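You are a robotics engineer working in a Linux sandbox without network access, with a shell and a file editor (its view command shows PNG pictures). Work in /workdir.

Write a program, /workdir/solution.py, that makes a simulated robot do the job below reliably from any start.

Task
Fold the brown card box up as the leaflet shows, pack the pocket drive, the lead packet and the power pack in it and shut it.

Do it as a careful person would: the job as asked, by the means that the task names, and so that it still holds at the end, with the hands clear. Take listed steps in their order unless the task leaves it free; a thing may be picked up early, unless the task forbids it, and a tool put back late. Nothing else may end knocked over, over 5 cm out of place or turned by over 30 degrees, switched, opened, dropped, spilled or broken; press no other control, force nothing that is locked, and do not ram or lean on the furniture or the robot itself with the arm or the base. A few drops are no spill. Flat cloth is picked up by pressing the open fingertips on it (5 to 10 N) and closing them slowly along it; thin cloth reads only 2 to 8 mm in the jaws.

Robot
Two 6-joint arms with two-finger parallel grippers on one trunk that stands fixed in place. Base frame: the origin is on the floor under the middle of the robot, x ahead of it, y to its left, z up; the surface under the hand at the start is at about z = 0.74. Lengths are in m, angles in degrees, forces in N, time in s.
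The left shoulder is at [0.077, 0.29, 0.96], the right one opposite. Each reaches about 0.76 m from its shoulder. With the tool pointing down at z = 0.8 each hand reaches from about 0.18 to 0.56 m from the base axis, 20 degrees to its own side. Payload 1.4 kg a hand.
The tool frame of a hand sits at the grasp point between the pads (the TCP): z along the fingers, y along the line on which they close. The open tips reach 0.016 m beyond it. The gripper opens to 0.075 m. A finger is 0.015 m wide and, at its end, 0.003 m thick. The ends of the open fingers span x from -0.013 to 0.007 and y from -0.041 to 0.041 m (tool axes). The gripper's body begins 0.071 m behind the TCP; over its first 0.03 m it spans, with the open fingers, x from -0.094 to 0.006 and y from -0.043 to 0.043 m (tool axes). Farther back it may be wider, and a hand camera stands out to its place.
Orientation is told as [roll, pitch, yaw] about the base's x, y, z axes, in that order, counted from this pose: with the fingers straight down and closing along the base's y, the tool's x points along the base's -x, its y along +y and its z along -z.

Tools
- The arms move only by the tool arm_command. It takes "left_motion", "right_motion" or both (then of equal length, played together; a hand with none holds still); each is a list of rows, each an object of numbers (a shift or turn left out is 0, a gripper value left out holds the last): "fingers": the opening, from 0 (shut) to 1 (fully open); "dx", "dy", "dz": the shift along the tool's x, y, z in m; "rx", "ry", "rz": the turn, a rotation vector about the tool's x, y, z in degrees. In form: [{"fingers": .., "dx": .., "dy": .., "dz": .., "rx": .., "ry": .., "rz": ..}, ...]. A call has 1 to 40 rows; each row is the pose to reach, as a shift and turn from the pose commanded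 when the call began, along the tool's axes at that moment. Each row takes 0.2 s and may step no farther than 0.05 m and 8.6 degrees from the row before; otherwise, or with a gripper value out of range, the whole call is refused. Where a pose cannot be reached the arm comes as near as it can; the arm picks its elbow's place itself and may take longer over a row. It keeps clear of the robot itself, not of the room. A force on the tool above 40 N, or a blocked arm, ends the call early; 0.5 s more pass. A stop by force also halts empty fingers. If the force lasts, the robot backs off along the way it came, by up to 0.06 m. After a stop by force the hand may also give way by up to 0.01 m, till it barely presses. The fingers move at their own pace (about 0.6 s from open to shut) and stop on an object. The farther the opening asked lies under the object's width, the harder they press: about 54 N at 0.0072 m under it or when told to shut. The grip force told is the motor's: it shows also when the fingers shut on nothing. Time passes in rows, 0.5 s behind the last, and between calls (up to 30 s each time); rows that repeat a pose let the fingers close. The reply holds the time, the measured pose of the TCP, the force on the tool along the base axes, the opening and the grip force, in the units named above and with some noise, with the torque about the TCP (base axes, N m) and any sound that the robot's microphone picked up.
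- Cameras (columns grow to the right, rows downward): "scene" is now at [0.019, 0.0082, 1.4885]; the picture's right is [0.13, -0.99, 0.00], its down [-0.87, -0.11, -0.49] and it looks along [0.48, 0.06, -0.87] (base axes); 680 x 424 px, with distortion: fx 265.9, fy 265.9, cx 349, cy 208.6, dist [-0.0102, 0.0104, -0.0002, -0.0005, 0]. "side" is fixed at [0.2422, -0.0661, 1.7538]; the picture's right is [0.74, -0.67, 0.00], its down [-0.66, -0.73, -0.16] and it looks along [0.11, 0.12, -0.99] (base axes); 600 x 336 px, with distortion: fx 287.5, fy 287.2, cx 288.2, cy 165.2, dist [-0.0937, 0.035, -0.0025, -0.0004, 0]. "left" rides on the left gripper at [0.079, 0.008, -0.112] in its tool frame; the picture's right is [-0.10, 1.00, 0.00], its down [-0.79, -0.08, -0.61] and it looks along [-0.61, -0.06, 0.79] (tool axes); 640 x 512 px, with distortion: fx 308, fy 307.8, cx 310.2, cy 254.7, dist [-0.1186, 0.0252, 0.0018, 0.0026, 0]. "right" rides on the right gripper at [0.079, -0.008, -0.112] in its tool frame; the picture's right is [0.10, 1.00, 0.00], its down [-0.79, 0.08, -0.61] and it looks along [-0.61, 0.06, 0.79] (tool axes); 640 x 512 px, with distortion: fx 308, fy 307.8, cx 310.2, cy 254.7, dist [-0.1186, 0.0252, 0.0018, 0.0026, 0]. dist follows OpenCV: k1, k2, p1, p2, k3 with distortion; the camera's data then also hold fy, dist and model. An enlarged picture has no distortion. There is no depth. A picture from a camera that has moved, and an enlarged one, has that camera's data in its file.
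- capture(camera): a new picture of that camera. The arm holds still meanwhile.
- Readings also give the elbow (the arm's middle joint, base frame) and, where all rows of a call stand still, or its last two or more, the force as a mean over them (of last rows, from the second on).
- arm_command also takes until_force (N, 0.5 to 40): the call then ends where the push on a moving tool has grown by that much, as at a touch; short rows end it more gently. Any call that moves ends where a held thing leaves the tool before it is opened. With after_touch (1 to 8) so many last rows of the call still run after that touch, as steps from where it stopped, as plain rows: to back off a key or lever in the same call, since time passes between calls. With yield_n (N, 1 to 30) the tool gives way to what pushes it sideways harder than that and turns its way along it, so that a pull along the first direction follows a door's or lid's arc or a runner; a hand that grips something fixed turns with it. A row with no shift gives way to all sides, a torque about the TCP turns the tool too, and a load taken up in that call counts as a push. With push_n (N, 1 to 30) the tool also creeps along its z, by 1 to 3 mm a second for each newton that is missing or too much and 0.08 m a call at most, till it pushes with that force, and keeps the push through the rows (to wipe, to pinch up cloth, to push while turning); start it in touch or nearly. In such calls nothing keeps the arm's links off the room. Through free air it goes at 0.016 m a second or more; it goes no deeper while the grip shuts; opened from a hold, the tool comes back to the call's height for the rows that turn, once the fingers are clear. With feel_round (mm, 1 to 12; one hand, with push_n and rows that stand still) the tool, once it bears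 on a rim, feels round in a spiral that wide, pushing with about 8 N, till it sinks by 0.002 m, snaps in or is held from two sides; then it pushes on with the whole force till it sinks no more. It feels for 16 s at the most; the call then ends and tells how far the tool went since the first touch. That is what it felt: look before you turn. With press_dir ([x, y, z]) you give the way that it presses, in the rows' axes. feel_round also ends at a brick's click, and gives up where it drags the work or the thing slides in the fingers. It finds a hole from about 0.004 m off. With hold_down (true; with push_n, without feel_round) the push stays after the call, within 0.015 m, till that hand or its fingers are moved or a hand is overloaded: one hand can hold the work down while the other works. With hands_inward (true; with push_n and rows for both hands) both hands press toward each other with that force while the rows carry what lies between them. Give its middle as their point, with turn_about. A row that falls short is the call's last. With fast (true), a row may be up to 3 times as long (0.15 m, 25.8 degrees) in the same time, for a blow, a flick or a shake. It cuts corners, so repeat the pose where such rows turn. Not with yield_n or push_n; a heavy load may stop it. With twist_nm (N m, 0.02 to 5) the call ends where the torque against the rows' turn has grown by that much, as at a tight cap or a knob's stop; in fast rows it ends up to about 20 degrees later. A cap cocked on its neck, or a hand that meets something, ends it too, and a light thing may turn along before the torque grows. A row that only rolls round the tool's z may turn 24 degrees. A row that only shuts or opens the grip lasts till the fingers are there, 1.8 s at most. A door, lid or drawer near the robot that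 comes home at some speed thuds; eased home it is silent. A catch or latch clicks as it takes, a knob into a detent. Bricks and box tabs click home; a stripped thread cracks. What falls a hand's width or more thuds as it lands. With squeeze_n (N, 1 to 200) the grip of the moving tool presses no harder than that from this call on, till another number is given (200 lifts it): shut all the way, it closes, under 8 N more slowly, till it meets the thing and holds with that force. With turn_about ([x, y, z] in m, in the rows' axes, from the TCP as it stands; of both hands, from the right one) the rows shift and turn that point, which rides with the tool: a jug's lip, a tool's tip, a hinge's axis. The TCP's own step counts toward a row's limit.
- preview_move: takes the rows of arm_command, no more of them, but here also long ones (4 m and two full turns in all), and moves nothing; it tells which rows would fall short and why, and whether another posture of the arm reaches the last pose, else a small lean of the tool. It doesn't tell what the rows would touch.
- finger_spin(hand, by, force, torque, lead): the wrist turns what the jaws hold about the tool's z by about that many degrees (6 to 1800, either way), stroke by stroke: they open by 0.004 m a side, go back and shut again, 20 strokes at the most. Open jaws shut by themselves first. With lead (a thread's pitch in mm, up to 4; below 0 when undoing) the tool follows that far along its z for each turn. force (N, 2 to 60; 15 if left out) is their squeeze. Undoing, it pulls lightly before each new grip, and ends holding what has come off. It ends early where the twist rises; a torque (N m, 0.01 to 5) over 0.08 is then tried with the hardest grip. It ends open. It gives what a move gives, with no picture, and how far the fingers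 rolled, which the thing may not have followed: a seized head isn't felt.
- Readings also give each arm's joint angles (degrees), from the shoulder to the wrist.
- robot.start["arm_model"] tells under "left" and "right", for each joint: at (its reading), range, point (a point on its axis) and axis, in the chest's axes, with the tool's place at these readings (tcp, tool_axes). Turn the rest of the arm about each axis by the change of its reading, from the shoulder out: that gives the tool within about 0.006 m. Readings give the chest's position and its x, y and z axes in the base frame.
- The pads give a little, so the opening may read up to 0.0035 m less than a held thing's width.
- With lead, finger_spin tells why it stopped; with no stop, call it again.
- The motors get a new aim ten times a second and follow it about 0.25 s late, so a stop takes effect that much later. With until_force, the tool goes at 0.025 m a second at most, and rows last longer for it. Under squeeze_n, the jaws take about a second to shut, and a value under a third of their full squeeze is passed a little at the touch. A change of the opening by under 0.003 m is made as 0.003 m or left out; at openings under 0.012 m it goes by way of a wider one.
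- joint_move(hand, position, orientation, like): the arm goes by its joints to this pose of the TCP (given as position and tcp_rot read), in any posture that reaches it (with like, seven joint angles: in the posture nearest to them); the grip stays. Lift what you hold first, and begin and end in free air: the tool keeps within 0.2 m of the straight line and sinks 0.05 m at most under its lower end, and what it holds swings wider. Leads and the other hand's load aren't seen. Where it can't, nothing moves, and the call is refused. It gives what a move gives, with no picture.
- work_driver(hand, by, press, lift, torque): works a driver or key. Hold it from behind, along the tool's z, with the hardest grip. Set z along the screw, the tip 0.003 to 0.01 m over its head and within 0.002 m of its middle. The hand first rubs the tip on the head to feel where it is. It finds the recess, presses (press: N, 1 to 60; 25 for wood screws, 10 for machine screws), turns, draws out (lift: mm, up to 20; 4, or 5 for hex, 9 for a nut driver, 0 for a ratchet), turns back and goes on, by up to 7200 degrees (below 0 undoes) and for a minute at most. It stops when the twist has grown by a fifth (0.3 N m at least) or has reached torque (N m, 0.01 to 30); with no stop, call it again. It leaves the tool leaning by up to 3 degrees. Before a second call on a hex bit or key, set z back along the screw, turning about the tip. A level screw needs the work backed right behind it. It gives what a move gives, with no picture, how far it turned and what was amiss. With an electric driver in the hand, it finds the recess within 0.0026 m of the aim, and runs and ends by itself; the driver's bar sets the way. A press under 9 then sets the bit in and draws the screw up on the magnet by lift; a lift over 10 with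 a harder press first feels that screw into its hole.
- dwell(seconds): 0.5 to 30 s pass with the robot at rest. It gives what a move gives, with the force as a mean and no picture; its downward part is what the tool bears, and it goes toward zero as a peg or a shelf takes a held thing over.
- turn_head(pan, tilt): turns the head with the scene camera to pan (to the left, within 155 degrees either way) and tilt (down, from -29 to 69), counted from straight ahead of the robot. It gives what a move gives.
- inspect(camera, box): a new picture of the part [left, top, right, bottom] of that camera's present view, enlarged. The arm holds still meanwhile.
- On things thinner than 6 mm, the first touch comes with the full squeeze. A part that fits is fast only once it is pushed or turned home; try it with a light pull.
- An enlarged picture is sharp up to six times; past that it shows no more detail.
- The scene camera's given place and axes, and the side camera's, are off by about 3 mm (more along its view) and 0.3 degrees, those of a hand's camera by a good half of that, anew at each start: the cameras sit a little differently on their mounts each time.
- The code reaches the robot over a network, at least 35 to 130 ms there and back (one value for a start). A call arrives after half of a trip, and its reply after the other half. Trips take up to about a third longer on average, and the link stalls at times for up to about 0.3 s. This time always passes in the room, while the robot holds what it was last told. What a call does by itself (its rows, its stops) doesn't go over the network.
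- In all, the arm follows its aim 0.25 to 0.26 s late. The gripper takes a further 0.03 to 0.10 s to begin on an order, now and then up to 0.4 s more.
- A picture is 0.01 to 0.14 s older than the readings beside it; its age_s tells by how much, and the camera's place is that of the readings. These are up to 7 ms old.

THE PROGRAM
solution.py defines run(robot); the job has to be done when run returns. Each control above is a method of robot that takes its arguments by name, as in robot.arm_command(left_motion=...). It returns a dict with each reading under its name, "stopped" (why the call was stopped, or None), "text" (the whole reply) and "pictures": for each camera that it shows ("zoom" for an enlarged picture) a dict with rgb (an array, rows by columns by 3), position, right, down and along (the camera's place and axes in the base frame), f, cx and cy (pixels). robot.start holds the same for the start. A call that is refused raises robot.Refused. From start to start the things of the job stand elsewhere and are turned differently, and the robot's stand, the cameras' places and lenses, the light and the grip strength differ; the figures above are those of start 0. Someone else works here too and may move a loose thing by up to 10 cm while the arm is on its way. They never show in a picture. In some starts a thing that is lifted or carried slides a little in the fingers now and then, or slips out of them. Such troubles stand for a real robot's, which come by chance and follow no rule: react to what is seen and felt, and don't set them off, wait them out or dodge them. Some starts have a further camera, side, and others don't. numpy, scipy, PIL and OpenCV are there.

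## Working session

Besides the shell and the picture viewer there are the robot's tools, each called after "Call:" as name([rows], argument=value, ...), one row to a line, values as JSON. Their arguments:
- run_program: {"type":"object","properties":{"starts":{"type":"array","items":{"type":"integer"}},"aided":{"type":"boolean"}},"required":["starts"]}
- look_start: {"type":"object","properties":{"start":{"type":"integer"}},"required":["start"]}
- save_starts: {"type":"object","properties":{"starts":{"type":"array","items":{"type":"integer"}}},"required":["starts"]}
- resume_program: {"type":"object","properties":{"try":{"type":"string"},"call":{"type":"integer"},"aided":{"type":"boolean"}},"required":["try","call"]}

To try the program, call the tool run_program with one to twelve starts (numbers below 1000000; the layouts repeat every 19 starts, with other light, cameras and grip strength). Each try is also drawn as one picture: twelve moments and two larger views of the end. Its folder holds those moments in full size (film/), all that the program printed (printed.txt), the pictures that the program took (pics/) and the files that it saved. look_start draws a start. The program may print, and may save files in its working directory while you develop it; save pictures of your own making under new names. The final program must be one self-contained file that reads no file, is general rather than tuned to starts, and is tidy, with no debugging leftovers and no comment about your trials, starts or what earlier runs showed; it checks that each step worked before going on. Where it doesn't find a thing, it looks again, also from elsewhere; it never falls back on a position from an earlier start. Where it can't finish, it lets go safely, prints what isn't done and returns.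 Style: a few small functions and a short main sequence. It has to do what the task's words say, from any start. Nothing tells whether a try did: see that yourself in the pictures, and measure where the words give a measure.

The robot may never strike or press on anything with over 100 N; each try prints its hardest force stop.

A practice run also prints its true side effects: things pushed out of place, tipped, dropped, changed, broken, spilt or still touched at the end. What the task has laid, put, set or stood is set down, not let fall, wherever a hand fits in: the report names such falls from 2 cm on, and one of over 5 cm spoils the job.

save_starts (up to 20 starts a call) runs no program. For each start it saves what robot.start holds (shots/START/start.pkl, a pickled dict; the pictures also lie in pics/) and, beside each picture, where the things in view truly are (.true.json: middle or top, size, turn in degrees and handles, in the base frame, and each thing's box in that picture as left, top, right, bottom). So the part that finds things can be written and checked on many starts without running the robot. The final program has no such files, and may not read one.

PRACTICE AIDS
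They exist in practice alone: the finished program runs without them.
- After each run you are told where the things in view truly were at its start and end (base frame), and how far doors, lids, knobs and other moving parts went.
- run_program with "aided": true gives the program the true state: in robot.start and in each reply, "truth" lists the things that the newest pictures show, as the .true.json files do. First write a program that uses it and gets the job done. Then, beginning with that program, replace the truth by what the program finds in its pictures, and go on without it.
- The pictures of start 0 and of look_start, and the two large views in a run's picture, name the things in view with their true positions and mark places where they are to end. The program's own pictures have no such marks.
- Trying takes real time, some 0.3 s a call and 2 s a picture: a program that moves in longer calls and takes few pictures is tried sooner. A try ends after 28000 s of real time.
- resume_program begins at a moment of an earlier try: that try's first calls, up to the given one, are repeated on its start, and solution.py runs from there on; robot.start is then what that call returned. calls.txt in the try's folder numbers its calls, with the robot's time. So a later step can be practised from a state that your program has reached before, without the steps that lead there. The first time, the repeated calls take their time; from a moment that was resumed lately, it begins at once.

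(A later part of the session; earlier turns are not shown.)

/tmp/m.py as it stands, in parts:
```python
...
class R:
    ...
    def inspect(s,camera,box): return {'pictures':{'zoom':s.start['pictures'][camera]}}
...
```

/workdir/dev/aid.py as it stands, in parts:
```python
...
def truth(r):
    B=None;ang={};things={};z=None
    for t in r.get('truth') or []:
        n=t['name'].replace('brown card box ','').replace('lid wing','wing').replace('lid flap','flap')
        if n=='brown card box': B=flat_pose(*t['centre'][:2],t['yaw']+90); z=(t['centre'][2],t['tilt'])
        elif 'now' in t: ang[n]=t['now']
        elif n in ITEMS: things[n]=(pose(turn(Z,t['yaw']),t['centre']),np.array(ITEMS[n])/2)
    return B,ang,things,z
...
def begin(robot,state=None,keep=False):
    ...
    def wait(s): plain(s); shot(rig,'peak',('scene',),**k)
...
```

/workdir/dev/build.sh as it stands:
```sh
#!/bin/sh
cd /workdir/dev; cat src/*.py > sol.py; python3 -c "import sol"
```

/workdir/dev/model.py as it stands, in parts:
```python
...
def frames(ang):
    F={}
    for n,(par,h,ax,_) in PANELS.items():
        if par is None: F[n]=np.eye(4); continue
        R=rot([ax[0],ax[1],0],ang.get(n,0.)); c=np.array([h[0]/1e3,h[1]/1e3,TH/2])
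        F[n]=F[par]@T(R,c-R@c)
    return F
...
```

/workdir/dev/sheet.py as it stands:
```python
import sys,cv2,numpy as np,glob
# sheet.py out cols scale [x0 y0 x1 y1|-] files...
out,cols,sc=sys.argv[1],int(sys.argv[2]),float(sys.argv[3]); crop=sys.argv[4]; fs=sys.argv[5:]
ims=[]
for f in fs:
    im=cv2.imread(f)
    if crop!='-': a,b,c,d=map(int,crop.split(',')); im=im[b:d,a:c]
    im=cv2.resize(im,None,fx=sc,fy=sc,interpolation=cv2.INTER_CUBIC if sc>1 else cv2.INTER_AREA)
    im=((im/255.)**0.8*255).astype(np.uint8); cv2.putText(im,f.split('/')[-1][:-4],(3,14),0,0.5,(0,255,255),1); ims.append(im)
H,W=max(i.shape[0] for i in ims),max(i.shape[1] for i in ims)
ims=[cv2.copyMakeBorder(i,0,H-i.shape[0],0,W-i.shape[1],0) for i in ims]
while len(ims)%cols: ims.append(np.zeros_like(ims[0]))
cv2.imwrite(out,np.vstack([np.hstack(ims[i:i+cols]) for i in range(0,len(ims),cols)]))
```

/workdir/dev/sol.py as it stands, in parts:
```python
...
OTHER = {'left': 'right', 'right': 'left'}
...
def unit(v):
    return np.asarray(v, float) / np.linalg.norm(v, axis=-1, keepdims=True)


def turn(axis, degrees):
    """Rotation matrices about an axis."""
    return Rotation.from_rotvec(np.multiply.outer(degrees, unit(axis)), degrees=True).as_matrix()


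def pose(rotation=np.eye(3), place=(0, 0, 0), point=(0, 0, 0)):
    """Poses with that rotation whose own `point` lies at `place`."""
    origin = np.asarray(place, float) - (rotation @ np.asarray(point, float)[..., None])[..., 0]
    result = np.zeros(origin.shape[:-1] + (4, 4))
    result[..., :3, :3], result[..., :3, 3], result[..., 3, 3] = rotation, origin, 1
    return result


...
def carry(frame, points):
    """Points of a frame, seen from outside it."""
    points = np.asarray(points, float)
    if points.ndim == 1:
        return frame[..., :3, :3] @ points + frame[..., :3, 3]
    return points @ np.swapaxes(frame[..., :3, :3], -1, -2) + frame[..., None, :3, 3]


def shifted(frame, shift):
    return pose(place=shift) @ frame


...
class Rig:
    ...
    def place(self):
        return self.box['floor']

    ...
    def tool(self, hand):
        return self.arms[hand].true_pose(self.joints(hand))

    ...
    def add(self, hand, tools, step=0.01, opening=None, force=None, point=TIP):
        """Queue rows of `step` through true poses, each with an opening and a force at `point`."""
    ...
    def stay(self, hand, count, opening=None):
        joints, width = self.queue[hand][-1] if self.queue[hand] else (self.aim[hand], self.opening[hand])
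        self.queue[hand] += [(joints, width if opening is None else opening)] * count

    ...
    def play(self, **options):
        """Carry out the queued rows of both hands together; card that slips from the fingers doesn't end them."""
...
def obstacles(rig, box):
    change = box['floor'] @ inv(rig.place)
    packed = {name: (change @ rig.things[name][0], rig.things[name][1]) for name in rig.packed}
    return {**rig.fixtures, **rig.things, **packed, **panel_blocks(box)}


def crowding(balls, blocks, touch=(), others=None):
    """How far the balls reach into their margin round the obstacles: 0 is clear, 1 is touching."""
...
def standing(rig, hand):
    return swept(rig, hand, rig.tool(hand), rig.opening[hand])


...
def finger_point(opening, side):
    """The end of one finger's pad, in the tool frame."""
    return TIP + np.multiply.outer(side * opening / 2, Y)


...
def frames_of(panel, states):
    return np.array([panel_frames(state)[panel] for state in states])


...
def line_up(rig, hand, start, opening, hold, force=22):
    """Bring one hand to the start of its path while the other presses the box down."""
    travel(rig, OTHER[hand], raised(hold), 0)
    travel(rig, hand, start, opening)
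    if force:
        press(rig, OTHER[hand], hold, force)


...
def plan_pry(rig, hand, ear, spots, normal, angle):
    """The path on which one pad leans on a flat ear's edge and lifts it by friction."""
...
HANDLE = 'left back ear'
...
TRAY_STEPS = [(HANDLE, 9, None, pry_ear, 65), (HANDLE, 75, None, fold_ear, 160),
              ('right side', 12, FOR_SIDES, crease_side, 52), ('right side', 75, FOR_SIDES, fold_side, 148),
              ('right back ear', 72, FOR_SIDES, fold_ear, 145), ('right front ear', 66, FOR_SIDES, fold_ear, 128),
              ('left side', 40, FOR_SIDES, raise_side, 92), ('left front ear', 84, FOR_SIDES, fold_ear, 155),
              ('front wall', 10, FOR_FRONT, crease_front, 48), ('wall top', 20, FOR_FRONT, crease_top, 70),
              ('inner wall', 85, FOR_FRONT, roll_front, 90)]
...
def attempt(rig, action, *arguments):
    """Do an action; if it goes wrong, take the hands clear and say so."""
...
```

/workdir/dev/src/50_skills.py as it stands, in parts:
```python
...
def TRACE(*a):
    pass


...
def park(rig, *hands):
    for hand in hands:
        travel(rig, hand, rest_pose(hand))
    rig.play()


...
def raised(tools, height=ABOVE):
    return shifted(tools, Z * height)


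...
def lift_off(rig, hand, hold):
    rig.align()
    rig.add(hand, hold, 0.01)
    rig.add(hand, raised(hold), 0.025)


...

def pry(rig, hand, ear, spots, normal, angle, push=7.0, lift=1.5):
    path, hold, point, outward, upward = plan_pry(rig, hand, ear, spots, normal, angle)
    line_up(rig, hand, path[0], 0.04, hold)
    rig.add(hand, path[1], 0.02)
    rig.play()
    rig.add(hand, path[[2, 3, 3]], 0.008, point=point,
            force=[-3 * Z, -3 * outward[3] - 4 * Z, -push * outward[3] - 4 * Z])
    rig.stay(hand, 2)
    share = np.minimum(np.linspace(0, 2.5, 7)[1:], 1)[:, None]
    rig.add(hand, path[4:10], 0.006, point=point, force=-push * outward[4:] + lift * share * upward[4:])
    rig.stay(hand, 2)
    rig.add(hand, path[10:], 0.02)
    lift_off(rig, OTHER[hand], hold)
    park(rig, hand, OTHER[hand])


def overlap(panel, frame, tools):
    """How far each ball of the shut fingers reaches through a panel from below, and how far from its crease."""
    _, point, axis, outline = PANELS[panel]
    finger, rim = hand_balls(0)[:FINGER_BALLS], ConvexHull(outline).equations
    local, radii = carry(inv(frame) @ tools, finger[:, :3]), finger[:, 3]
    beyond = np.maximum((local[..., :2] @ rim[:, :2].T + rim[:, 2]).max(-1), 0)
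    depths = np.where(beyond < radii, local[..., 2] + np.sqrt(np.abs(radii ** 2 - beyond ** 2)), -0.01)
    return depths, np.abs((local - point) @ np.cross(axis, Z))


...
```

```bash
cd /workdir; cat dev/src/60_main.py; cat dev/aid.py
```

```text
# ---------------------------------------------------------------- the single folds

HANDLE = 'left back ear'


def ear_edges(ear):
    x, s = np.sign(PANELS[ear][3][0])
    tip = np.abs(PANELS[ear][3][:, 0]).max()
    return [((x * tip, s * 0.111), (x, 0)), ((x * tip, s * 0.117), (x, 0)), ((x * (tip - 0.008), s * 0.132), (x * 0.46, s * 0.89))]


def pry_ear(rig, ear, angle):
    pry(rig, 'left', ear, [(0.111, 0.1328)], (0.46, 0.89), angle)


def fold_ear(rig, ear, angle):
    hand = ear.split()[0]
    side = f'{hand} side'
    states = bending(rig.box, ear, angle, 20)
    states[2:] = [{**state, side: min(state[side], 80)} for state in states[2:]]
    fold(rig, hand, ear, ear_edges(ear), states, 2 if rig.box[side] < 15 else 1.5)


def crease_side(rig, side, angle):
    tip_floor(rig, 'left', HANDLE, [ear_spot(HANDLE)], (side, [(x, -0.113) for x in (0, -0.025, 0.025)]), angle, 1.8)


def fold_side(rig, side, angle):
    edges = [((x, -0.1394), (0, -1)) for x in (0, -0.03, 0.03)]
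    fold(rig, 'right', side, edges, bending(rig.box, side, angle, 20), 5.5)


def crease_front(rig, wall, angle):
    tip_floor(rig, 'left', HANDLE, [ear_spot(HANDLE)], (wall, [(-0.087, -y) for y in (0, 0.025, 0.05)]), angle, 2.5)


def crease_top(rig, _, angle):
    states = [rig.box] + [{**rig.box, **dict(zip(FRONT, (0, top, 12)))} for top in np.linspace(25, angle, 4)]
    fold(rig, 'right', 'inner wall', [((-0.1675, -y), (-1, 0)) for y in (0.06, 0.045)], states, 5,
         held=('front wall', [(-0.087, y) for y in (0, 0.025, 0.04)]), touch=FRONT, sprung=True)


def roll_front(rig, *_):
    roll_over(rig, 'right')


def crease_back(rig, wall, angle):
    tip_floor(rig, 'right', 'right side', [(x, -0.127) for x in (-0.035, -0.015)],
              (wall, [(0.093, y) for y in (0, 0.02, -0.02, 0.04)]), angle, 4, ('right front ear',))


def fold_on_lid(rig, panel, angle):
    s = np.sign(PANELS[panel][1][1])
    edges = ([((0.2894, y), (1, 0)) for y in (0, 0.05, -0.05)] if panel == 'flap'
             else [((x, 0.1266 * s), (0, s)) for x in (0.19, 0.22)])
    states = [rig.box] + bending({**rig.box, 'back wall': 0, 'lid': 0, panel: max(rig.box[panel], 55)}, panel, angle, 20)
    spots = [(0.17, 0), (0.15, 0.04), (0.15, -0.04)] if panel == 'flap' else [(0.185, 0), (0.185, -0.04 * s), (0.15, 0), (0.22, 0)]
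    fold(rig, 'right' if s < 0 else 'left', panel, edges, states, 9, held=('lid', spots), sprung=True)


def raise_back(rig, wall, angle):
    states = through(rig.box, (wall, 'lid'), *[(a, a / 9) for a in np.linspace(30, angle, 5)])
    fold(rig, 'left', 'lid', [((0.2537, y), (1, 0)) for y in (0, 0.04, -0.04)], states, 2, 2, touch=('flap',))


def shut_lid(rig, *_):
    shut(rig, 'left')


# ---------------------------------------------------------------- room on the mat

def latched(box):
    return box['front wall'] > 80 and box['wall top'] + box['inner wall'] > 165


def work_place(rig, wish):
    """The pose for the box nearest to a wish (x, y, yaw) that keeps it on the mat and off the leaflet."""
    near, far, right, left = rig.mat
    x, y, yaw = wish
    corners = card_corners({**rig.box, 'floor': flat_pose(0, 0, yaw)})
    x = min(max(x, near + (0.06 if latched(rig.box) else 0.12)), far - corners[..., 0].max() - 0.02)
    return flat_pose(x, y + (0.4 if latched(rig.box) else 0.9) * (right + left) / 2, yaw)


def gap(block, blocks):
    """The least distance on the table between a thing's outline and some blocks."""
    frame, half = block
    points = carry(frame, list(itertools.product(*(np.linspace(-h, h, 5) for h in half[:2]), [0])))
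    return min(block_distance(points, other).min() for other in blocks)


def spots_aside(rig, name):
    """Free spots at the mat's edge for a thing that is in the way: near on the left, far on the right."""
    near, far, right, left = rig.mat
    (frame, half), work = rig.things[name], work_place(rig, FOR_FRONT)[0, 3]
    others = [block for other, block in rig.things.items() if other != name]
    on_left = frame[1, 3] > (right + left) / 2
    behind = any((other[1, 3] > (right + left) / 2) == on_left and other[0, 3] < frame[0, 3] for other, _ in others)
    x = (max(work - 0.09, near + 0.04, 0.28) if on_left else min(work + 0.065, far - 0.195)) + 0.12 * behind
    shifts = 0, 0.01, -0.01, 0.02, -0.02, -0.04, (frame[0, 3] - x) / 2
    spots = [flat_pose(x + shift, left - 0.003 if on_left else right + 0.003, 0) for shift in shifts]
    corners = carry(inv(spots[0]), block_corners([(frame, half)])[0])
    if (np.abs(corners[:, :2]) < half[:2] + (0.043, 0.02)).all() and not any(gap((frame, half), [other]) < 0.012 for other in others):
        return []
    return [spot for spot in spots if gap((spot, half), others + list(panel_blocks(rig.box).values())) > 0.012]


def make_room(rig):
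    """Set the things at the mat's edges, out of the card's way."""
    for name in sorted(THINGS, key=lambda name: -rig.things[name][0][0, 3]) * 3:
        spots = spots_aside(rig, name)
        if spots and not attempt(rig, move_thing, name, spots, 0.015):
            find_things(rig, *THINGS)


def fits(rig, place):
    """Whether the box can slide to this place and stay on the mat, clear of the things and the leaflet."""
    near, far, right, left = rig.mat
    loose = [block for name, block in rig.things.items() if name not in rig.packed]
    for way, margin in [(place, 0.025)] + [(way, 0.005) for way in way_to(rig.place, place)[1:-1]]:
        blocks = panel_blocks({**rig.box, 'floor': way}).values()
        corners = block_corners(blocks).reshape(-1, 3)
        if (corners[:, 0].max() > far - margin / 2 or corners[:, 1].min() < right - 0.02 or corners[:, 1].max() > left + 0.02
                or any(gap((shifted(frame, -Z * half[2]), half), blocks) < margin for frame, half in loose)):
            return False
    return place[0, 3] > near + (0.055 if latched(rig.box) else 0.1)


def places_near(rig, wish):
    """Yield free places for the box and their distance from the wish in strides: its own if near, then the nearest."""
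    stride, ideal = np.array([0.025, 0.03, 13]), work_place(rig, wish)
    ideal, now = (np.r_[place[:2, 3], yaw_of(place)] for place in (ideal, rig.place))
    if np.linalg.norm((now - ideal) / stride) < 2.1:
        yield rig.place, np.linalg.norm((now - ideal) / stride)
    for steps in sorted(itertools.product(range(-3, 4), range(-4, 5), range(-4, 5)), key=np.linalg.norm):
        place = flat_pose(*(ideal + stride * steps))
        if fits(rig, place):
            yield place, np.linalg.norm(steps)


def handles(box):
    """The hands, panels and spots by which the box can be slid."""
    if latched(box):
        return [(hand, f'{side} side', [(x, 0.127 * SIGN[side]) for x in (0.03, 0, -0.03)]) for hand in HANDS for side in HANDS]
    return [(hand, HANDLE, [ear_spot(HANDLE)]) for hand in HANDS]


def bring_box(rig, wish, action, *arguments):
    """Slide the box to a place near the wish at which the hands can do an action."""
    least, slide = np.inf, None
    for rank, (place, distance) in enumerate(itertools.islice(places_near(rig, wish), 70)):
        if least < 50 + 4 * rank:
            break
        effort = Rehearsal(rig, place).effort_of(action, *arguments) + 4 * distance
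        if place is rig.place:
            least = effort - 15
        elif effort < least:
            drag, handle = min((Rehearsal(rig, rig.place).effort_of(slide_box, *handle, place), handle) for handle in handles(rig.box))
            if effort + 0.2 * drag < least:
                least, slide = effort + 0.2 * drag, (*handle, place)
    if slide:
        TRACE('bring', rank, slide[3][:2, 3] * 1e3, yaw_of(slide[3]))
        slide_box(rig, *slide)
        observe(rig)


# ---------------------------------------------------------------- the job

# Where the box's floor best lies for each part of the job: x, y and yaw.
FOR_SIDES, FOR_FRONT = (0.385, 0, 4), (0.385, -0.02, 53)
FOR_WINGS, FOR_FLAP, FOR_LID = (0.28, -0.06, 20), (0.3, -0.09, 53), (0.385, -0.03, 48)

# Each step's crease, the angle that it has to keep, the box's place, the action and how far that bends it.
TRAY_STEPS = [(HANDLE, 9, None, pry_ear, 65), (HANDLE, 75, None, fold_ear, 160),
              ('right side', 12, FOR_SIDES, crease_side, 52), ('right side', 75, FOR_SIDES, fold_side, 148),
              ('right back ear', 72, FOR_SIDES, fold_ear, 145), ('right front ear', 66, FOR_SIDES, fold_ear, 128),
              ('left side', 40, FOR_SIDES, raise_side, 92), ('left front ear', 84, FOR_SIDES, fold_ear, 155),
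              ('front wall', 10, FOR_FRONT, crease_front, 48), ('wall top', 20, FOR_FRONT, crease_top, 70),
              ('inner wall', 85, FOR_FRONT, roll_front, 90)]
LID_STEPS = [('back wall', 10, FOR_WINGS, crease_back, 52),
             ('left wing', 83, FOR_WINGS, fold_on_lid, 152), ('right wing', 83, FOR_WINGS, fold_on_lid, 152),
             ('flap', 55, FOR_FLAP, fold_on_lid, 124), ('back wall', 28, FOR_LID, raise_back, 90)]
SHUT_STEPS = [('lid', 85, FOR_LID, shut_lid, 90)]

# Where each thing lies in the box.
SLOTS = {'lead packet': (0.008, 0.056), 'pocket drive': (0.008, -0.05), 'power pack': (0.005, 0.006)}


def attempt(rig, action, *arguments):
    """Do an action; if it goes wrong, take the hands clear and say so."""
    try:
        action(rig, *arguments)
        return True
    except Setback as trouble:
        print('Setback:', trouble)
        back_off(rig)
        return False


def outcomes_of(crease):
    """The ways in which the box may have changed after a step at this crease."""
    if crease == 'inner wall':
        return [{}, TRAY, *({'left side': 52, 'right side': 83, 'right front ear': 77, **dict(zip(FRONT, angles))}
                            for angles in itertools.product((25, 37, 49), (36, 48), (10, 25, 40, 55)))]
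    if crease == 'lid':
        return [{}, {'back wall': 89, 'lid': 91, 'flap': 88},
                *({'back wall': wall, 'lid': lid} for wall in (40, 50, 60, 88) for lid in range(0, 81, 8))]
    return [{crease: angle} for angle in range(0, 112, 3)]


def take_step(rig, wish, action, *arguments):
    if wish:
        bring_box(rig, wish, action, *arguments)
    action(rig, *arguments)


def work_through(rig, steps):
    """Take each step until its crease keeps its angle, and go back to any that comes undone."""
    tries, passed = [0] * len(steps), 0
    while True:
        open_steps = [k for k, (crease, least, *_) in enumerate(steps) if rig.box[crease] < least * (0.6 if k < passed else 1)]
        if not open_steps:
            return
        k = open_steps[0]
        crease, _, wish, action, angle = steps[k]
        if tries[k] == 4:
            raise Setback(f'the {crease} does not stay folded')
        TRACE('step', rig, crease, action.__name__, tries[k])
        attempt(rig, take_step, wish, action, crease, angle + 5 * tries[k])
        observe(rig, outcomes_of(crease))
        tries[k], passed = tries[k] + 1, max(passed, k)


def lay_in(rig, name):
    move_thing(rig, name, [rig.place @ flat_pose(*SLOTS[name], 0, CARD)], 0.056)


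def inside(rig, name):
    corners = carry(inv(rig.place), block_corners([rig.things[name]])[0])
    return corners[:, 0].min() > -0.054 and (np.abs(corners[:, :2]) < (0.072, 0.089)).all()


def pack(rig, name):
    """Lay a thing in the box and see that it is there."""
    for _ in range(5):
        find_things(rig, name)
        if inside(rig, name):
            return rig.packed.add(name)
        TRACE('step', rig, name, 'pack', _)
        attempt(rig, take_step, FOR_LID, lay_in, name)
        observe(rig)
    raise Setback(f'the {name} is not in the box')


def prepare(rig):
    for hand in HANDS:
        rig.jump(hand, rig.arms[hand].joints_for(rest_pose(hand)))
    find_blank(rig)
    find_mat(rig)
    find_things(rig, *THINGS)
    for hand in HANDS:
        calibrate(rig, hand)
    rig.play()


def do_job(rig):
    prepare(rig)
    make_room(rig)
    work_through(rig, TRAY_STEPS)
    work_through(rig, LID_STEPS)
    for name in SLOTS:
        pack(rig, name)
    work_through(rig, SHUT_STEPS)


def run(robot):
    rig = Rig(robot)
    print('The box is packed and shut.' if attempt(rig, do_job) else 'The job is not done.')
"""practice only: truth and printing"""
import pickle, sys, time
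import sol
from sol import *
np.set_printoptions(precision=1,suppress=True,linewidth=200)
ITEMS={'pocket drive':(0.098,0.054,0.017),'lead packet':(0.1,0.042,0.022),'power pack':(0.06,0.042,0.026)}
SH=lambda n:''.join(w[0] for w in n.split()) if ' ' in n else n
def truth(r):
    B=None;ang={};things={};z=None
    for t in r.get('truth') or []:
        n=t['name'].replace('brown card box ','').replace('lid wing','wing').replace('lid flap','flap')
        if n=='brown card box': B=flat_pose(*t['centre'][:2],t['yaw']+90); z=(t['centre'][2],t['tilt'])
        elif 'now' in t: ang[n]=t['now']
        elif n in ITEMS: things[n]=(pose(turn(Z,t['yaw']),t['centre']),np.array(ITEMS[n])/2)
    return B,ang,things,z
def fmt(x):
    if isinstance(x,(float,np.floating)): return f'{x:.2f}' if abs(x)<2 else f'{x:.1f}'
    return str(x)
VERBOSE=False; ROUTE=0.8
def describe(rig,tool):
    L=inv(rig.place)@tool; f=lambda v:','.join(str(int(round(x))) for x in v)
    return f'up {f(-L[:2,2]*100)} cam {f(L[:2,0]*100)} tip {f(carry(L,TIP)*1e3)}'
def trace(*a):
    if a[0]=='observe':
        rig=a[1]; B,ang,_,z=truth(rig.reading); t=f'{rig.n} SEEN {a[2]:.2f} '+angles_text(rig.box)+f' at {rig.place[:2,3]*1e3} {yaw_of(rig.place):.1f}'
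        bad={k:v for k,v in ang.items() if abs(v-rig.box[k])>3}
        if bad: t+=' TRUE '+' '.join(f'{SH(k)}={v:.0f}' for k,v in bad.items())
        print(t); save(rig)
    elif a[0]=='plan' and isinstance(a[1],Rehearsal): pass
    elif a[0]=='step': print(f'{getattr(a[1],"n",0)} STEP',*a[2:],f't={a[1].reading.get("t",0):.0f}'); hasattr(a[1],'n') and save(a[1])
    elif a[0]=='thing':
        _,_,th,_=truth(a[1].reading); t=f'  thing {a[2]} {a[3]} {a[4]:.2f} {a[5][:2,3]*1e3} {yaw_of(a[5]):.0f}'
        print(t)
    elif a[0]=='plan': print(f'  plan {a[2][0]} {SH(a[3])} {a[4]:.0f}',describe(a[1],a[5][2]),'|',a[6] is not None and describe(a[1],a[6]))
    elif a[0]=='route':
        if a[2]>ROUTE: print('  ROUTE',a[1],f'{a[2]:.2f}')
    elif a[0]=='push':
        if VERBOSE: print('   push',*map(fmt,a[1:]))
    else: print(*map(fmt,a))
def angles_text(ang): return ' '.join(f'{SH(k)}={v:.0f}' for k,v in sorted(ang.items()) if k!='floor' and abs(v)>2.5)
def say(rig,tag,r=None):
    B,ang,_,z=truth(r or rig.reading); t=f'{rig.n} {tag}: TRUE '+angles_text(ang)
    if B is not None and rig.box:
        D=inv(rig.place)@B; t+=f' box {D[:2,3]*1e3} {yaw_of(D):.0f}'+(f' {z}' if z[1] or z[0]>0.7425 else '')
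    print(t)
def save(rig):
    pickle.dump({k:v for k,v in rig.__dict__.items() if k not in('robot','reading') and not callable(v)},open(f'state_{rig.n}.pkl','wb'))
def begin(robot,state=None,keep=False):
    if state:
        rig=Rig.__new__(Rig); rig.packed=set(); rig.effort=0; rig.__dict__.update(pickle.load(open(state,'rb'))); rig.robot=robot; rig.queue={h:[] for h in HANDS}; rig.reading=robot.start if 'left_position' in robot.start else robot.dwell(seconds=0.5); rig.n+='left_position' not in robot.start
    else:
        rig=Rig(robot); rig.n=0
    def note(r):
        Rig.note(rig,r); rig.n+=1
        for l in r['text'].split('\n'):
            if any(w in l for w in('sound','click','thud','heard')): print('   ',rig.n,l[:200])
        return r
    rig.note=note; sol.TRACE=trace
    if True:
        plain=sol.take_view
        def kept(rig,camera,points):
            v=plain(rig,camera,points); rig.n+=1
            if not keep: return v
            balls=np.concatenate([rig.arms[h].balls(rig.tool(h),rig.opening[h])[1] for h in HANDS])
            lens=dict(v.lens); lens['rgb']=cv2.imencode('.png',lens['rgb'])[1]
            pickle.dump(dict(name=camera,lens=lens,camera=v.camera,balls=balls,box=rig.box and dict(rig.box),things=dict(rig.things),truth=rig.reading.get('truth')),open(f'view_{rig.n:04d}.pkl','wb'))
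            return v
        sol.take_view=kept
    return rig
def load_view(path):
    d=pickle.load(open(path,'rb')); d['lens']['rgb']=cv2.imdecode(d['lens']['rgb'],1)
    return View(d['lens'],d['camera'],d['balls']),d
def overlay(view,box,blocks=(),scale=1):
    im=view.lens['rgb'][:,:,::-1].copy(); im[np.isnan(view.colour[...,0]),0]=160
    im=cv2.resize(im,None,fx=scale,fy=scale,interpolation=cv2.INTER_CUBIC)
    shown,_,px,nn=visible_edges(view,panel_frames(box),blocks)
    good=np.nan_to_num(edge_strength(view,px,nn,2)).max(1)>0.35
    for p,g in zip(px[shown],good[shown]): cv2.circle(im,tuple(((p+.5)*scale).astype(int).tolist()),1,(0,255,255) if g else (0,0,255),-1)
    for c in block_corners(blocks): cv2.polylines(im,[cv2.convexHull((view.pixels(c)*scale).astype(np.int32))],True,(255,0,255),1)
    return im
def shot(rig,tag,cams=('scene',),centre=(-0.06,0,0.03),half=0.12):
    """zoomed pictures of the box, saved as shot_N_tag_cam.png"""
    P=square(rig.place@pose(place=centre),half,0.02)
    for cam in cams:
        if cam=='side' and 'side' not in rig.lenses: continue
        frame=rig.head if cam=='scene' else given_camera(rig.lenses['side']) if cam=='side' else rig.arms[cam].camera(rig.joints(cam))
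        lens=rig.lenses[cam]; px=project(lens,frame,P); size=np.array(lens['rgb'].shape[1::-1])
        h=size*min((np.ptp(px,axis=0)/size).max()*0.5,0.5); m=np.clip((px.min(0)+px.max(0))/2,h,size-h)
        r=rig.robot.inspect(camera=cam,box=np.r_[m-h,m+h].astype(int).tolist()); rig.n+=1
        cv2.imwrite(f'shot_{rig.n:03d}_{tag}_{cam}.png',r['pictures']['zoom']['rgb'][:,:,::-1])
    say(rig,tag,r)
def filming(rig,cams=('scene',),**k):
    """a picture after each push"""
    def tr(*a):
        trace(*a)
        if a[0] in('push','rolled'): shot(rig,f'{a[0]}',cams,**k)
    sol.TRACE=tr

def peaks(rig,**k):
    """a picture at the end of each dwell"""
    plain=rig.wait
    def wait(s): plain(s); shot(rig,'peak',('scene',),**k)
    rig.wait=wait
mid=lambda x,y,yaw: flat_pose(x,y,yaw)@pose(place=(-0.107,0,0))
def wall(rig,tag,hand='right'):
    r=rig.robot.inspect(camera='scene',box=[280,120,520,270]); rig.n+=1
    cv2.imwrite(f'shot_{rig.n:03d}_{tag}.png',r['pictures']['zoom']['rgb'][:,:,::-1])
    B,a,_,z=truth(r); L=inv(rig.place)@rig.tool(hand); D=inv(rig.place)@B if B is not None else np.eye(4)
    print(rig.n,tag,' '.join(f'{SH(k)}={a.get(k,np.nan):.1f}' for k in FRONT),f"w={rig.reading[hand+'_width']*1e3:.1f} g={rig.reading[hand+'_gripper_force']}",'tip',carry(L,TIP)*1e3,'up',-L[:2,2]*57.3,'box',D[:2,3]*1e3,z and z[1],'clicks',rig.clicks)
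```

```bash
cd /workdir; cat solution.py; cat runs/056_start13/printed.txt | head -60; ls runs/056_start13 | head -40
```

```text
import os; os.environ['OMP_NUM_THREADS']='1'
import sys; sys.path.insert(0,'/workdir/dev')
from aid import *
import aid
def run(robot):
    rig=begin(robot,'/workdir/runs/046_start13/state_63.pkl',keep=True)
    hand='left'; ear=HANDLE; push=7; lift=1.5
    path, hold, point, outward, upward = plan_pry(rig, hand, ear, [(0.111, 0.1328)], (0.46, 0.89), 65)
    def look(tag,k):
        rig.play(); lag=(carry(rig.tool(hand),point)-carry(path[k],point))@rig.place[:3,:3]
        print(tag,'off',lag*1e3,'out',round(lag[:2]@(.46,.89)*1e3,1),'F',np.array(rig.reading['left_contact_force'])@rig.place[:3,:3],'w',rig.reading['left_width'])
        shot(rig,tag,('left',),centre=(0.111,0.1328,0),half=0.025)
    line_up(rig, hand, path[0], 0.04, hold)
    rig.add(hand, path[1], 0.02); look('above',1)
    rig.add(hand, path[2], 0.008, point=point,force=-3*Z); look('down',2)
    rig.add(hand, path[3], 0.008, point=point,force=-3 * outward[3] - 4 * Z); look('touch',3)
    rig.add(hand, path[3], 0.008, point=point,force=-push * outward[3] - 4 * Z); rig.stay(hand,2); look('push',3)
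    share = np.minimum(np.linspace(0, 2.5, 7)[1:], 1)[:, None]; F=-push * outward[4:] + lift * share * upward[4:]
    for k in (4,5,6):
        rig.add(hand, path[k], 0.006, point=point, force=F[k-4]); look(f'up{k}',k)
  plan l lbe 8 up 4,27 cam -90,44 tip 107,119,5 | up -17,3 cam 65,-75 tip 0,0,3
above off [ 0.4 -1.4  0.2] out -1.0 F [ 1.8 -0.4  1.4] w 0.0406
65 above: TRUE  box [0.8 3.4] 0
down off [0.4 0.9 0.6] out 1.0 F [ 4.3 -0.7  5.9] w 0.0406
67 down: TRUE  box [0.8 3.4] 0
touch off [-0.1  0.6  0.6] out 0.5 F [1.6 3.4 5.8] w 0.041
69 touch: TRUE  box [0.8 3.4] 0
push off [-3.2 -3.2  0.8] out -4.3 F [6.5 4.7 5.4] w 0.0411
71 push: TRUE  box [0.8 3.4] 0
up4 off [-2.5 -3.5 -2.3] out -4.3 F [ 2.4  4.2 -1.1] w 0.0413
73 up4: TRUE lbe=3 box [0.8 3.4] 0
up5 off [ -8.4 -11.8   0.8] out -14.3 F [-5.9  1.   1.3] w 0.0406
75 up5: TRUE  box [0.8 3.4] 0
up6 off [-16.6 -18.    2.3] out -23.7 F [ 3.7 -0.4 -1. ] w 0.0406
77 up6: TRUE  box [0.8 3.4] 0
calls.txt
film
film.png
pics
printed.txt
shot_065_above_left.png
shot_067_down_left.png
shot_069_touch_left.png
shot_071_push_left.png
shot_073_up4_left.png
shot_075_up5_left.png
shot_077_up6_left.png
solution.py
```

```bash
cd /workdir; grep -n -i "plan l lbe\|pry\|SEEN" runs/046_start*/printed.txt | grep -v "^--" | awk 'NR<=200' | grep -B0 -A2 "pry" | cut -c1-200 | head -60
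```

```text
runs/046_start0/printed.txt:16:56 STEP left back ear pry_ear 0 t=109
runs/046_start0/printed.txt:17:  plan l lbe 9 up -12,34 cam -89,38 tip 109,118,6 | up 0,0 cam -72,70 tip 0,0,2
runs/046_start0/printed.txt:18:62 SEEN 0.97 lbe=15 at [367.   21.1] -15.9
--
runs/046_start1/printed.txt:16:56 STEP left back ear pry_ear 0 t=100
runs/046_start1/printed.txt:17:  plan l lbe 0 up 12,23 cam -89,46 tip 104,120,5 | up 0,0 cam -87,49 tip 0,0,2
runs/046_start1/printed.txt:18:62 SEEN 0.79 bw=-3 lbe=17 ls=-4 lw=-4 lid=3 rs=-3 at [315.1  40.8] -10.8 TRUE ls=1 lbe=21
--
runs/046_start13/printed.txt:19:63 STEP left back ear pry_ear 0 t=124
runs/046_start13/printed.txt:20:  plan l lbe 8 up 4,27 cam -90,44 tip 107,119,5 | up -17,3 cam 65,-75 tip 0,0,3
runs/046_start13/printed.txt:21:69 SEEN 0.85 lbe=3 ls=3 rs=3 at [416.1  79. ] 8.9 TRUE lbe=-0
runs/046_start13/printed.txt:22:69 STEP left back ear pry_ear 1 t=141
runs/046_start13/printed.txt:23:  plan l lbe 8 up 4,27 cam -90,44 tip 107,119,7 | up -17,3 cam -35,93 tip 0,0,3
runs/046_start13/printed.txt:24:75 SEEN 0.85 iw=-3 at [416.5  79.6] 8.9
runs/046_start13/printed.txt:25:75 STEP left back ear pry_ear 2 t=162
runs/046_start13/printed.txt:26:  plan l lbe 8 up 4,27 cam -90,44 tip 107,119,7 | up -17,3 cam -65,75 tip 0,0,3
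runs/046_start13/printed.txt:27:81 SEEN 0.85 iw=-4 lbe=3 rs=3 at [416.6  79.8] 8.9 TRUE iw=-0
runs/046_start13/printed.txt:28:81 STEP left back ear pry_ear 3 t=182
runs/046_start13/printed.txt:29:  plan l lbe 8 up 4,27 cam -90,44 tip 107,119,6 | up -17,3 cam -65,75 tip 0,0,3
runs/046_start13/printed.txt:30:87 SEEN 0.80 flap=-3 fw=3 iw=-5 lbe=5 ls=3 rs=3 wt=-3 at [416.8  79.5] 8.9 TRUE iw=-0
runs/046_start3/printed.txt:23:61 STEP left back ear pry_ear 0 t=119
runs/046_start3/printed.txt:24:  plan l lbe 27 up -54,49 cam -71,16 tip 108,119,9 | up 0,0 cam -38,93 tip 0,0,2
runs/046_start3/printed.txt:25:67 SEEN 0.95 lbe=20 at [ 483.  -101.7] -12.3
```

```bash
cd /workdir/runs/056_start13; python ../../dev/sheet.py /tmp/s.png 3 0.8 - shot_067_down_left.png shot_069_touch_left.png shot_071_push_left.png shot_073_up4_left.png shot_075_up5_left.png shot_065_above_left.png; python -c "
import cv2; print(cv2.imread('/tmp/s.png').shape)"
```

```text
(820, 1536, 3)
```

View /tmp/s.png

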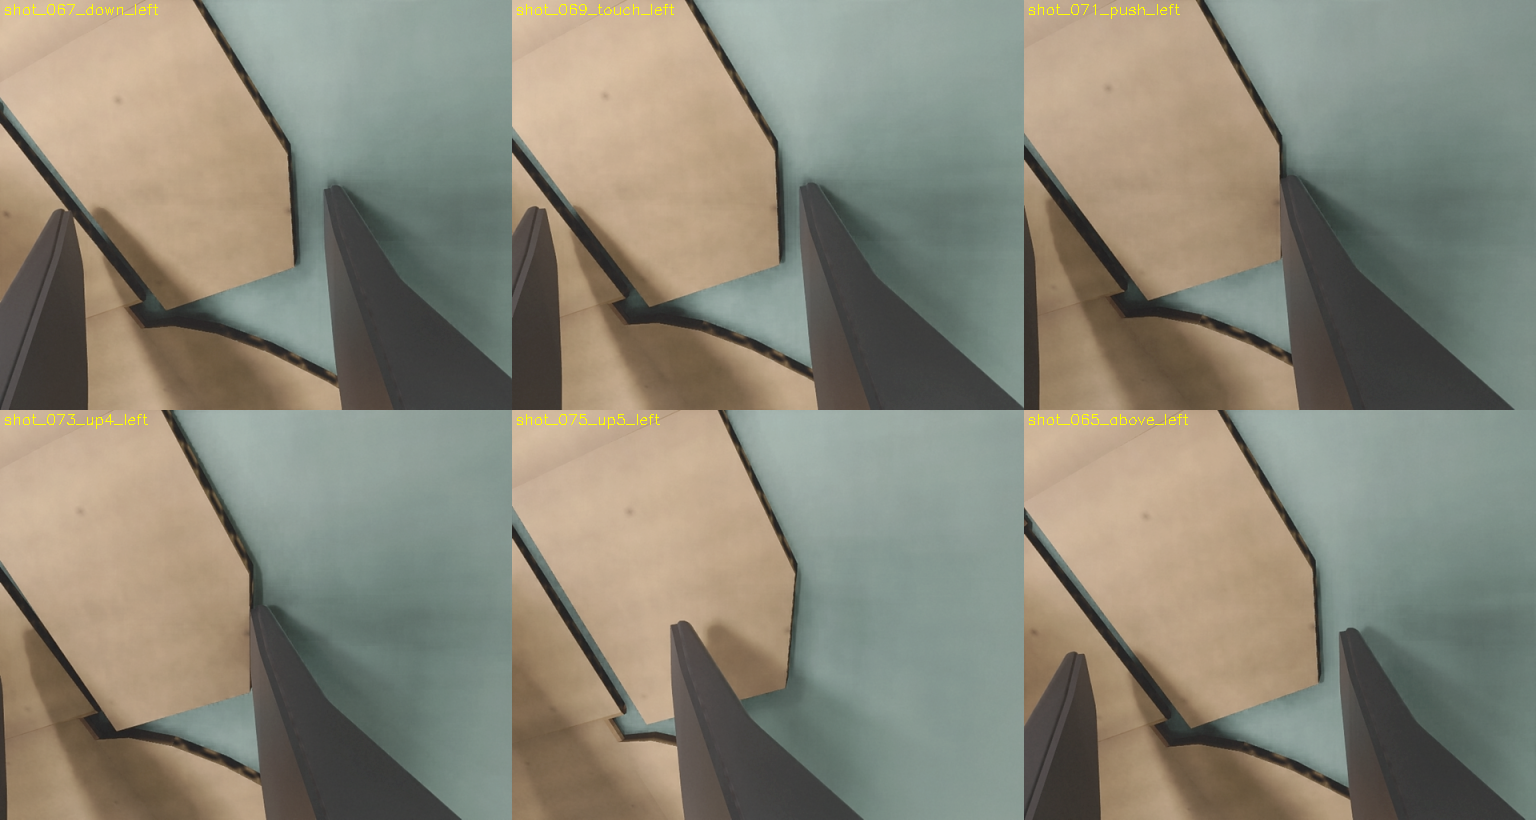

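```bash
cd /workdir; cat > solution.py <<'EOF'
import os; os.environ['OMP_NUM_THREADS']='1'
import sys; sys.path.insert(0,'/workdir/dev')
from aid import *
import aid
def geometry(rig,side,lean,tilt,toe,spot=(0.111,0.1328),normal=(0.46,0.89),angles=(0,6,12)):
    opening, outward = 0.04, rig.place[:3, :3] @ unit((*normal, 0)); along = np.cross(outward, Z)
    states=[{**rig.box,HANDLE:a} for a in [0]*3+list(angles)]; frames=frames_of(HANDLE,states)
    R=turn(along, -lean) @ turn(outward, tilt) @ np.array([side * np.cross(outward, -Z), side * outward, -Z]).T
    c=np.sign(-R[2,0]) if tilt else 1.0
    R=min((turn(Z,s*toe)@R for s in (1,-1)),key=lambda r:c*r[:,0]@outward)
    point=finger_point(opening,side)+X*0.005*c*(abs(tilt)+toe>0)
    edge=carry(frames,(*spot,0.0)); edge[:3]+=np.outer((0.007,0.007,0.005),outward)+np.outer((0.03,0.007,0),Z)
    return pose(R,edge,point),point,frames[:,:3,:3]@unit((*normal,0)),frames[:,:3,2],states
def run(robot):
    rig=begin(robot,'/workdir/runs/046_start13/state_63.pkl')
    hand='left'
    path, hold, *_ = plan_pry(rig, hand, HANDLE, [(0.111, 0.1328)], (0.46, 0.89), 65)
    side=1 if path[3][:3,1]@rig.place[:3,1]>0 else -1
    line_up(rig, hand, path[0], 0.04, hold); rig.play()
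    for lean,tilt,toe,push,down in [(15,5,0,7,4),(15,-5,0,7,4),(15,0,0,7,4),(15,15,0,7,4),(15,-15,0,7,4),(15,15,15,7,4),(15,-15,15,7,4),(15,30,15,7,4),(15,-30,15,7,4),
                               (25,0,0,7,4),(25,-15,15,7,4),(25,15,15,7,4),(6,0,0,7,4),(35,0,0,7,4),(15,0,0,4,2),(15,0,0,11,4),(15,0,0,7,8)]:
        path,point,outward,upward,states=geometry(rig,side,lean,tilt,toe)
        slack,balls=rig.arms[hand].balls(path,0.04)
        crowd=crowding(balls,obstacles(rig,rig.box),(HANDLE,),standing(rig,'right')).max()
        if slack.min()<3 or crowd>0.95: print(lean,tilt,toe,'skip',round(slack.min()),round(crowd,2)); continue
        rig.add(hand,path[:2],0.02); rig.play()
        rig.add(hand, path[[2, 3, 3]], 0.008, point=point, force=[-3 * Z, -3 * outward[3] - down * Z, -push * outward[3] - down * Z]); rig.stay(hand,2); rig.play()
        p0=carry(rig.tool(hand),point); off=(p0-carry(path[3],point))
        rig.add(hand, path[4:], 0.006, point=point, force=-push*outward[4:]+np.array([[0.4],[1.0]])*upward[4:]); rig.play()
        res=[]
        for k in range(2):
            p=carry(rig.tool(hand),point)-p0
            r=robot.inspect(camera='left',box=[200,200,440,392]); a=truth(r)[1]
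            res.append(f"h={p[2]*1e3:.1f} in={-p@outward[3]*1e3:.1f} ear={a.get(HANDLE,np.nan):.1f} ls={a.get('left side',np.nan):.1f} slip={p[2]*1e3-40.4*np.radians(a.get(HANDLE,np.nan))-36*np.radians(a.get('left side',0)):.1f}")
            if not k: rig.wait(1.5)
        print((lean,tilt,toe,push,down),f'z0={off[2]*1e3:.1f} out={off@outward[3]*1e3:.1f}',' | '.join(res))
        rig.add(hand,shifted(path[-1],outward[3]*0.008+0.004*Z),0.01); rig.add(hand,path[0],0.02); rig.play()
EOF
```

```text
(no output)
```

Call:
resume_program(try="046_start13", call=63, aided=true)

```text
start 13: the program ran to its end; ended at 238 s after 85 calls; force stops 0; side effects: kit box is still touched; picture: runs/057_start13/film.png
truly, at the start (base frame, m): brown card box middle [0.417, 0.084, 0.741], turned -81.0 degrees; pocket drive middle [0.426, -0.117, 0.748], turned 98.0 degrees; brown card box inside top [0.419, 0.084, 0.743], turned -81.0 degrees; lead packet middle [0.612, -0.09, 0.751], turned -21.0 degrees; power pack middle [0.603, 0.322, 0.753], turned 16.0 degrees; brown card box right front ear middle [0.338, -0.048, 0.741], turned to -0.0 degrees (shut 90.0, open 0.0); brown card box left front ear middle [0.302, 0.186, 0.741], turned to -0.0 degrees (shut 90.0, open 0.0); brown card box front wall middle [0.322, 0.069, 0.741], turned to -0.0 degrees (shut 90.0, open 0.0); brown card box wall top middle [0.298, 0.065, 0.741], turned to -0.0 degrees (shut 90.0, open 0.0); brown card box inner wall middle [0.273, 0.062, 0.741], turned to 0.0 degrees (shut 90.0, open 0.0); brown card box left side middle [0.399, 0.201, 0.741], turned to 0.0 degrees (shut 90.0, open 0.0); brown card box right side middle [0.435, -0.033, 0.741], turned to 0.0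 degrees (shut 90.0, open 0.0); brown card box left back ear middle [0.493, 0.215, 0.741], turned to 0.0 degrees (shut 90.0, open 0.0); brown card box back wall middle [0.512, 0.098, 0.741], turned to -0.0 degrees (shut 90.0, open 0.0); brown card box right back ear middle [0.529, -0.018, 0.741], turned to 0.0 degrees (shut 90.0, open 0.0); blue usb plug middle [0.3, 0.428, 0.744], turned -90.0 degrees
truly, at the end (base frame, m): brown card box middle [0.415, 0.08, 0.741], turned -82.0 degrees; pocket drive middle [0.451, -0.144, 0.748], turned 179.0 degrees; brown card box inside top [0.417, 0.08, 0.743], turned -82.0 degrees; lead packet middle [0.567, -0.143, 0.751], turned -1.0 degrees; power pack middle [0.298, 0.348, 0.753], turned 0.0 degrees; brown card box left back ear middle [0.493, 0.21, 0.742], turned to -0.1 degrees (shut 90.0, open 0.0); brown card box front wall middle [0.32, 0.067, 0.742], turned to 0.0 degrees (shut 90.0, open 0.0); brown card box left lid wing middle [0.588, 0.213, 0.742], turned to 0.0 degrees (shut 90.0, open 0.0); brown card box back wall middle [0.51, 0.093, 0.742], turned to 0.0 degrees (shut 90.0, open 0.0); brown card box left side middle [0.399, 0.197, 0.742], turned to 1.3 degrees (shut 90.0, open 0.0); brown card box wall top middle [0.295, 0.064, 0.742], turned to -0.0 degrees (shut 90.0, open 0.0); brown card box right side middle [0.431, -0.037, 0.742], turned to 0.0 degrees (shut 90.0, open 0.0); brown card box inner wall middle [0.271, 0.061, 0.742], turned to -0.0 degrees (shut 90.0, open 0.0); brown card box left front ear middle [0.302, 0.184, 0.742], turned to -0.0 degrees (shut 90.0, open 0.0); brown card box right front ear middle [0.334, -0.05, 0.742], turned to 0.0 degrees (shut 90.0, open 0.0); brown card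 box right back ear middle [0.525, -0.024, 0.742], turned to 0.0 degrees (shut 90.0, open 0.0)
truly, parts that move: brown card box right front ear turns from 90 (shut) to 0 (open) degrees: -0 at the start, -0 to -0 on the way, 0 at the end; brown card box left front ear turns from 90 (shut) to 0 (open) degrees: -0 at the start, -0 to -0 on the way, -0 at the end; brown card box front wall turns from 90 (shut) to 0 (open) degrees: -0 at the start, -0 to -0 on the way, 0 at the end; brown card box wall top turns from 90 (shut) to 0 (open) degrees: -0 at the start, -0 to -0 on the way, -0 at the end; brown card box inner wall turns from 90 (shut) to 0 (open) degrees: 0 at the start, 0 to 0 on the way, -0 at the end; brown card box left side turns from 90 (shut) to 0 (open) degrees: 0 at the start, 0 to 3 on the way, 1.3 at the end; brown card box right side turns from 90 (shut) to 0 (open) degrees: 0 at the start, 0 to 0 on the way, 0 at the end; brown card box left back ear turns from 90 (shut) to 0 (open) degrees: 0 at the start, -0.1 to 9 on the way, -0.1 at the end
  plan l lbe 8 up 4,27 cam -90,44 tip 107,119,5 | up -17,3 cam 65,-75 tip 0,0,3
(15, 5, 0, 7, 4) z0=0.6 out=-3.6 h=6.2 in=0.2 ear=5.4 ls=1.7 slip=1.3 | h=6.3 in=0.4 ear=5.5 ls=1.7 slip=1.4
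(15, -5, 0, 7, 4) z0=0.8 out=-3.6 h=6.6 in=0.5 ear=8.1 ls=1.3 slip=0.0 | h=6.5 in=0.6 ear=8.1 ls=1.3 slip=-0.1
(15, 0, 0, 7, 4) z0=0.9 out=-3.9 h=7.4 in=0.4 ear=8.0 ls=2.9 slip=-0.0 | h=8.0 in=0.5 ear=8.1 ls=2.9 slip=0.4
15 15 0 skip -11 0.0
(15, -15, 0, 7, 4) z0=0.6 out=-3.8 h=6.6 in=0.9 ear=8.7 ls=1.7 slip=-0.6 | h=7.0 in=0.9 ear=9.0 ls=1.7 slip=-0.4
15 15 15 skip -13 0.15
(15, -15, 15, 7, 4) z0=0.5 out=-4.4 h=7.2 in=0.2 ear=8.4 ls=1.9 slip=0.1 | h=7.2 in=0.2 ear=8.6 ls=1.9 slip=-0.1
15 30 15 skip -22 0.81
(15, -30, 15, 7, 4) z0=-0.8 out=0.3 h=6.9 in=5.1 ear=7.4 ls=1.2 slip=0.9 | h=6.8 in=5.2 ear=7.6 ls=1.2 slip=0.7
(25, 0, 0, 7, 4) z0=1.3 out=-3.8 h=6.4 in=0.5 ear=6.7 ls=2.9 slip=-0.1 | h=7.0 in=0.3 ear=6.7 ls=2.7 slip=0.5
(25, -15, 15, 7, 4) z0=1.4 out=-4.0 h=6.5 in=0.8 ear=8.3 ls=1.5 slip=-0.3 | h=6.5 in=0.9 ear=8.4 ls=1.5 slip=-0.3
25 15 15 skip -17 0.0
(6, 0, 0, 7, 4) z0=-0.2 out=-5.1 h=7.0 in=0.1 ear=7.1 ls=2.7 slip=0.3 | h=6.9 in=0.3 ear=7.2 ls=2.7 slip=0.1
35 0 0 skip -6 0.15
(15, 0, 0, 4, 2) z0=0.8 out=-3.5 h=5.7 in=0.3 ear=8.1 ls=1.2 slip=-0.8 | h=5.8 in=0.4 ear=8.3 ls=1.2 slip=-0.8
(15, 0, 0, 11, 4) z0=0.6 out=-6.7 h=6.5 in=2.5 ear=5.1 ls=3.0 slip=1.0 | h=6.2 in=2.7 ear=5.3 ls=3.0 slip=0.6
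(15, 0, 0, 7, 8) z0=-0.1 out=-5.0 h=8.4 in=2.7 ear=8.6 ls=1.8 slip=1.2 | h=8.2 in=2.8 ear=8.7 ls=1.8 slip=0.9
```

```bash
cd /workdir; python - <<'EOF'
import re
p='dev/src/50_skills.py'; s=open(p).read()
a=s.index("def pry(rig"); b=s.index("def overlap(")
s=s[:a]+'''def pry(rig, hand, ear, spots, normal, angle):
    """Lift a flat ear by its edge; if the pad slips off early, set it on again with another push."""
    path, hold, point, outward, upward = plan_pry(rig, hand, ear, spots, normal, angle)
    line_up(rig, hand, path[0], 0.04, hold)
    for push in 4.5, 6, 3.5, 7.5:
        rig.add(hand, path[1], 0.02)
        rig.play()
        rig.add(hand, path[[2, 3, 3, 3, 3, 3]], 0.008, point=point,
                force=-np.outer((0, 0.5, 1, 1, 1, 1), push * outward[3]) - np.outer((3, 3, 3, 2, 1, 0.5), Z))
        forces = np.array([[0.5], [1.1]] + [[1.5]] * 4) * upward[4:] - np.interp(range(6), (0, 2), (push, 7))[:, None] * outward[4:]
        rig.add(hand, path[4], 0.003, point=point, force=forces[0])
        rig.add(hand, path[5:7], 0.006, point=point, force=forces[1:3])
        rig.play()
        lag = np.linalg.norm(carry(rig.tool(hand), point) - carry(path[6], point))
        TRACE('pry', push, lag * 1e3)
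        if lag < 0.011:
            rig.add(hand, path[7:10], 0.006, point=point, force=forces[3:])
            rig.stay(hand, 2)
            break
        rig.add(hand, raised(path[1], 0.02), 0.02)
    rig.add(hand, path[10:], 0.02)
    lift_off(rig, OTHER[hand], hold)
    park(rig, hand, OTHER[hand])


'''+s[b:]
open(p,'w').write(s)
EOF
sh dev/build.sh; cat > solution.py <<'EOF'
import os; os.environ['OMP_NUM_THREADS']='1'
import sys; sys.path.insert(0,'/workdir/dev')
from aid import *
def run(robot):
    rig=begin(robot,'/workdir/runs/046_start13/state_63.pkl',keep=True)
    print(attempt(rig,work_through,TRAY_STEPS[:2]))
EOF
```

```text
(no output)
```

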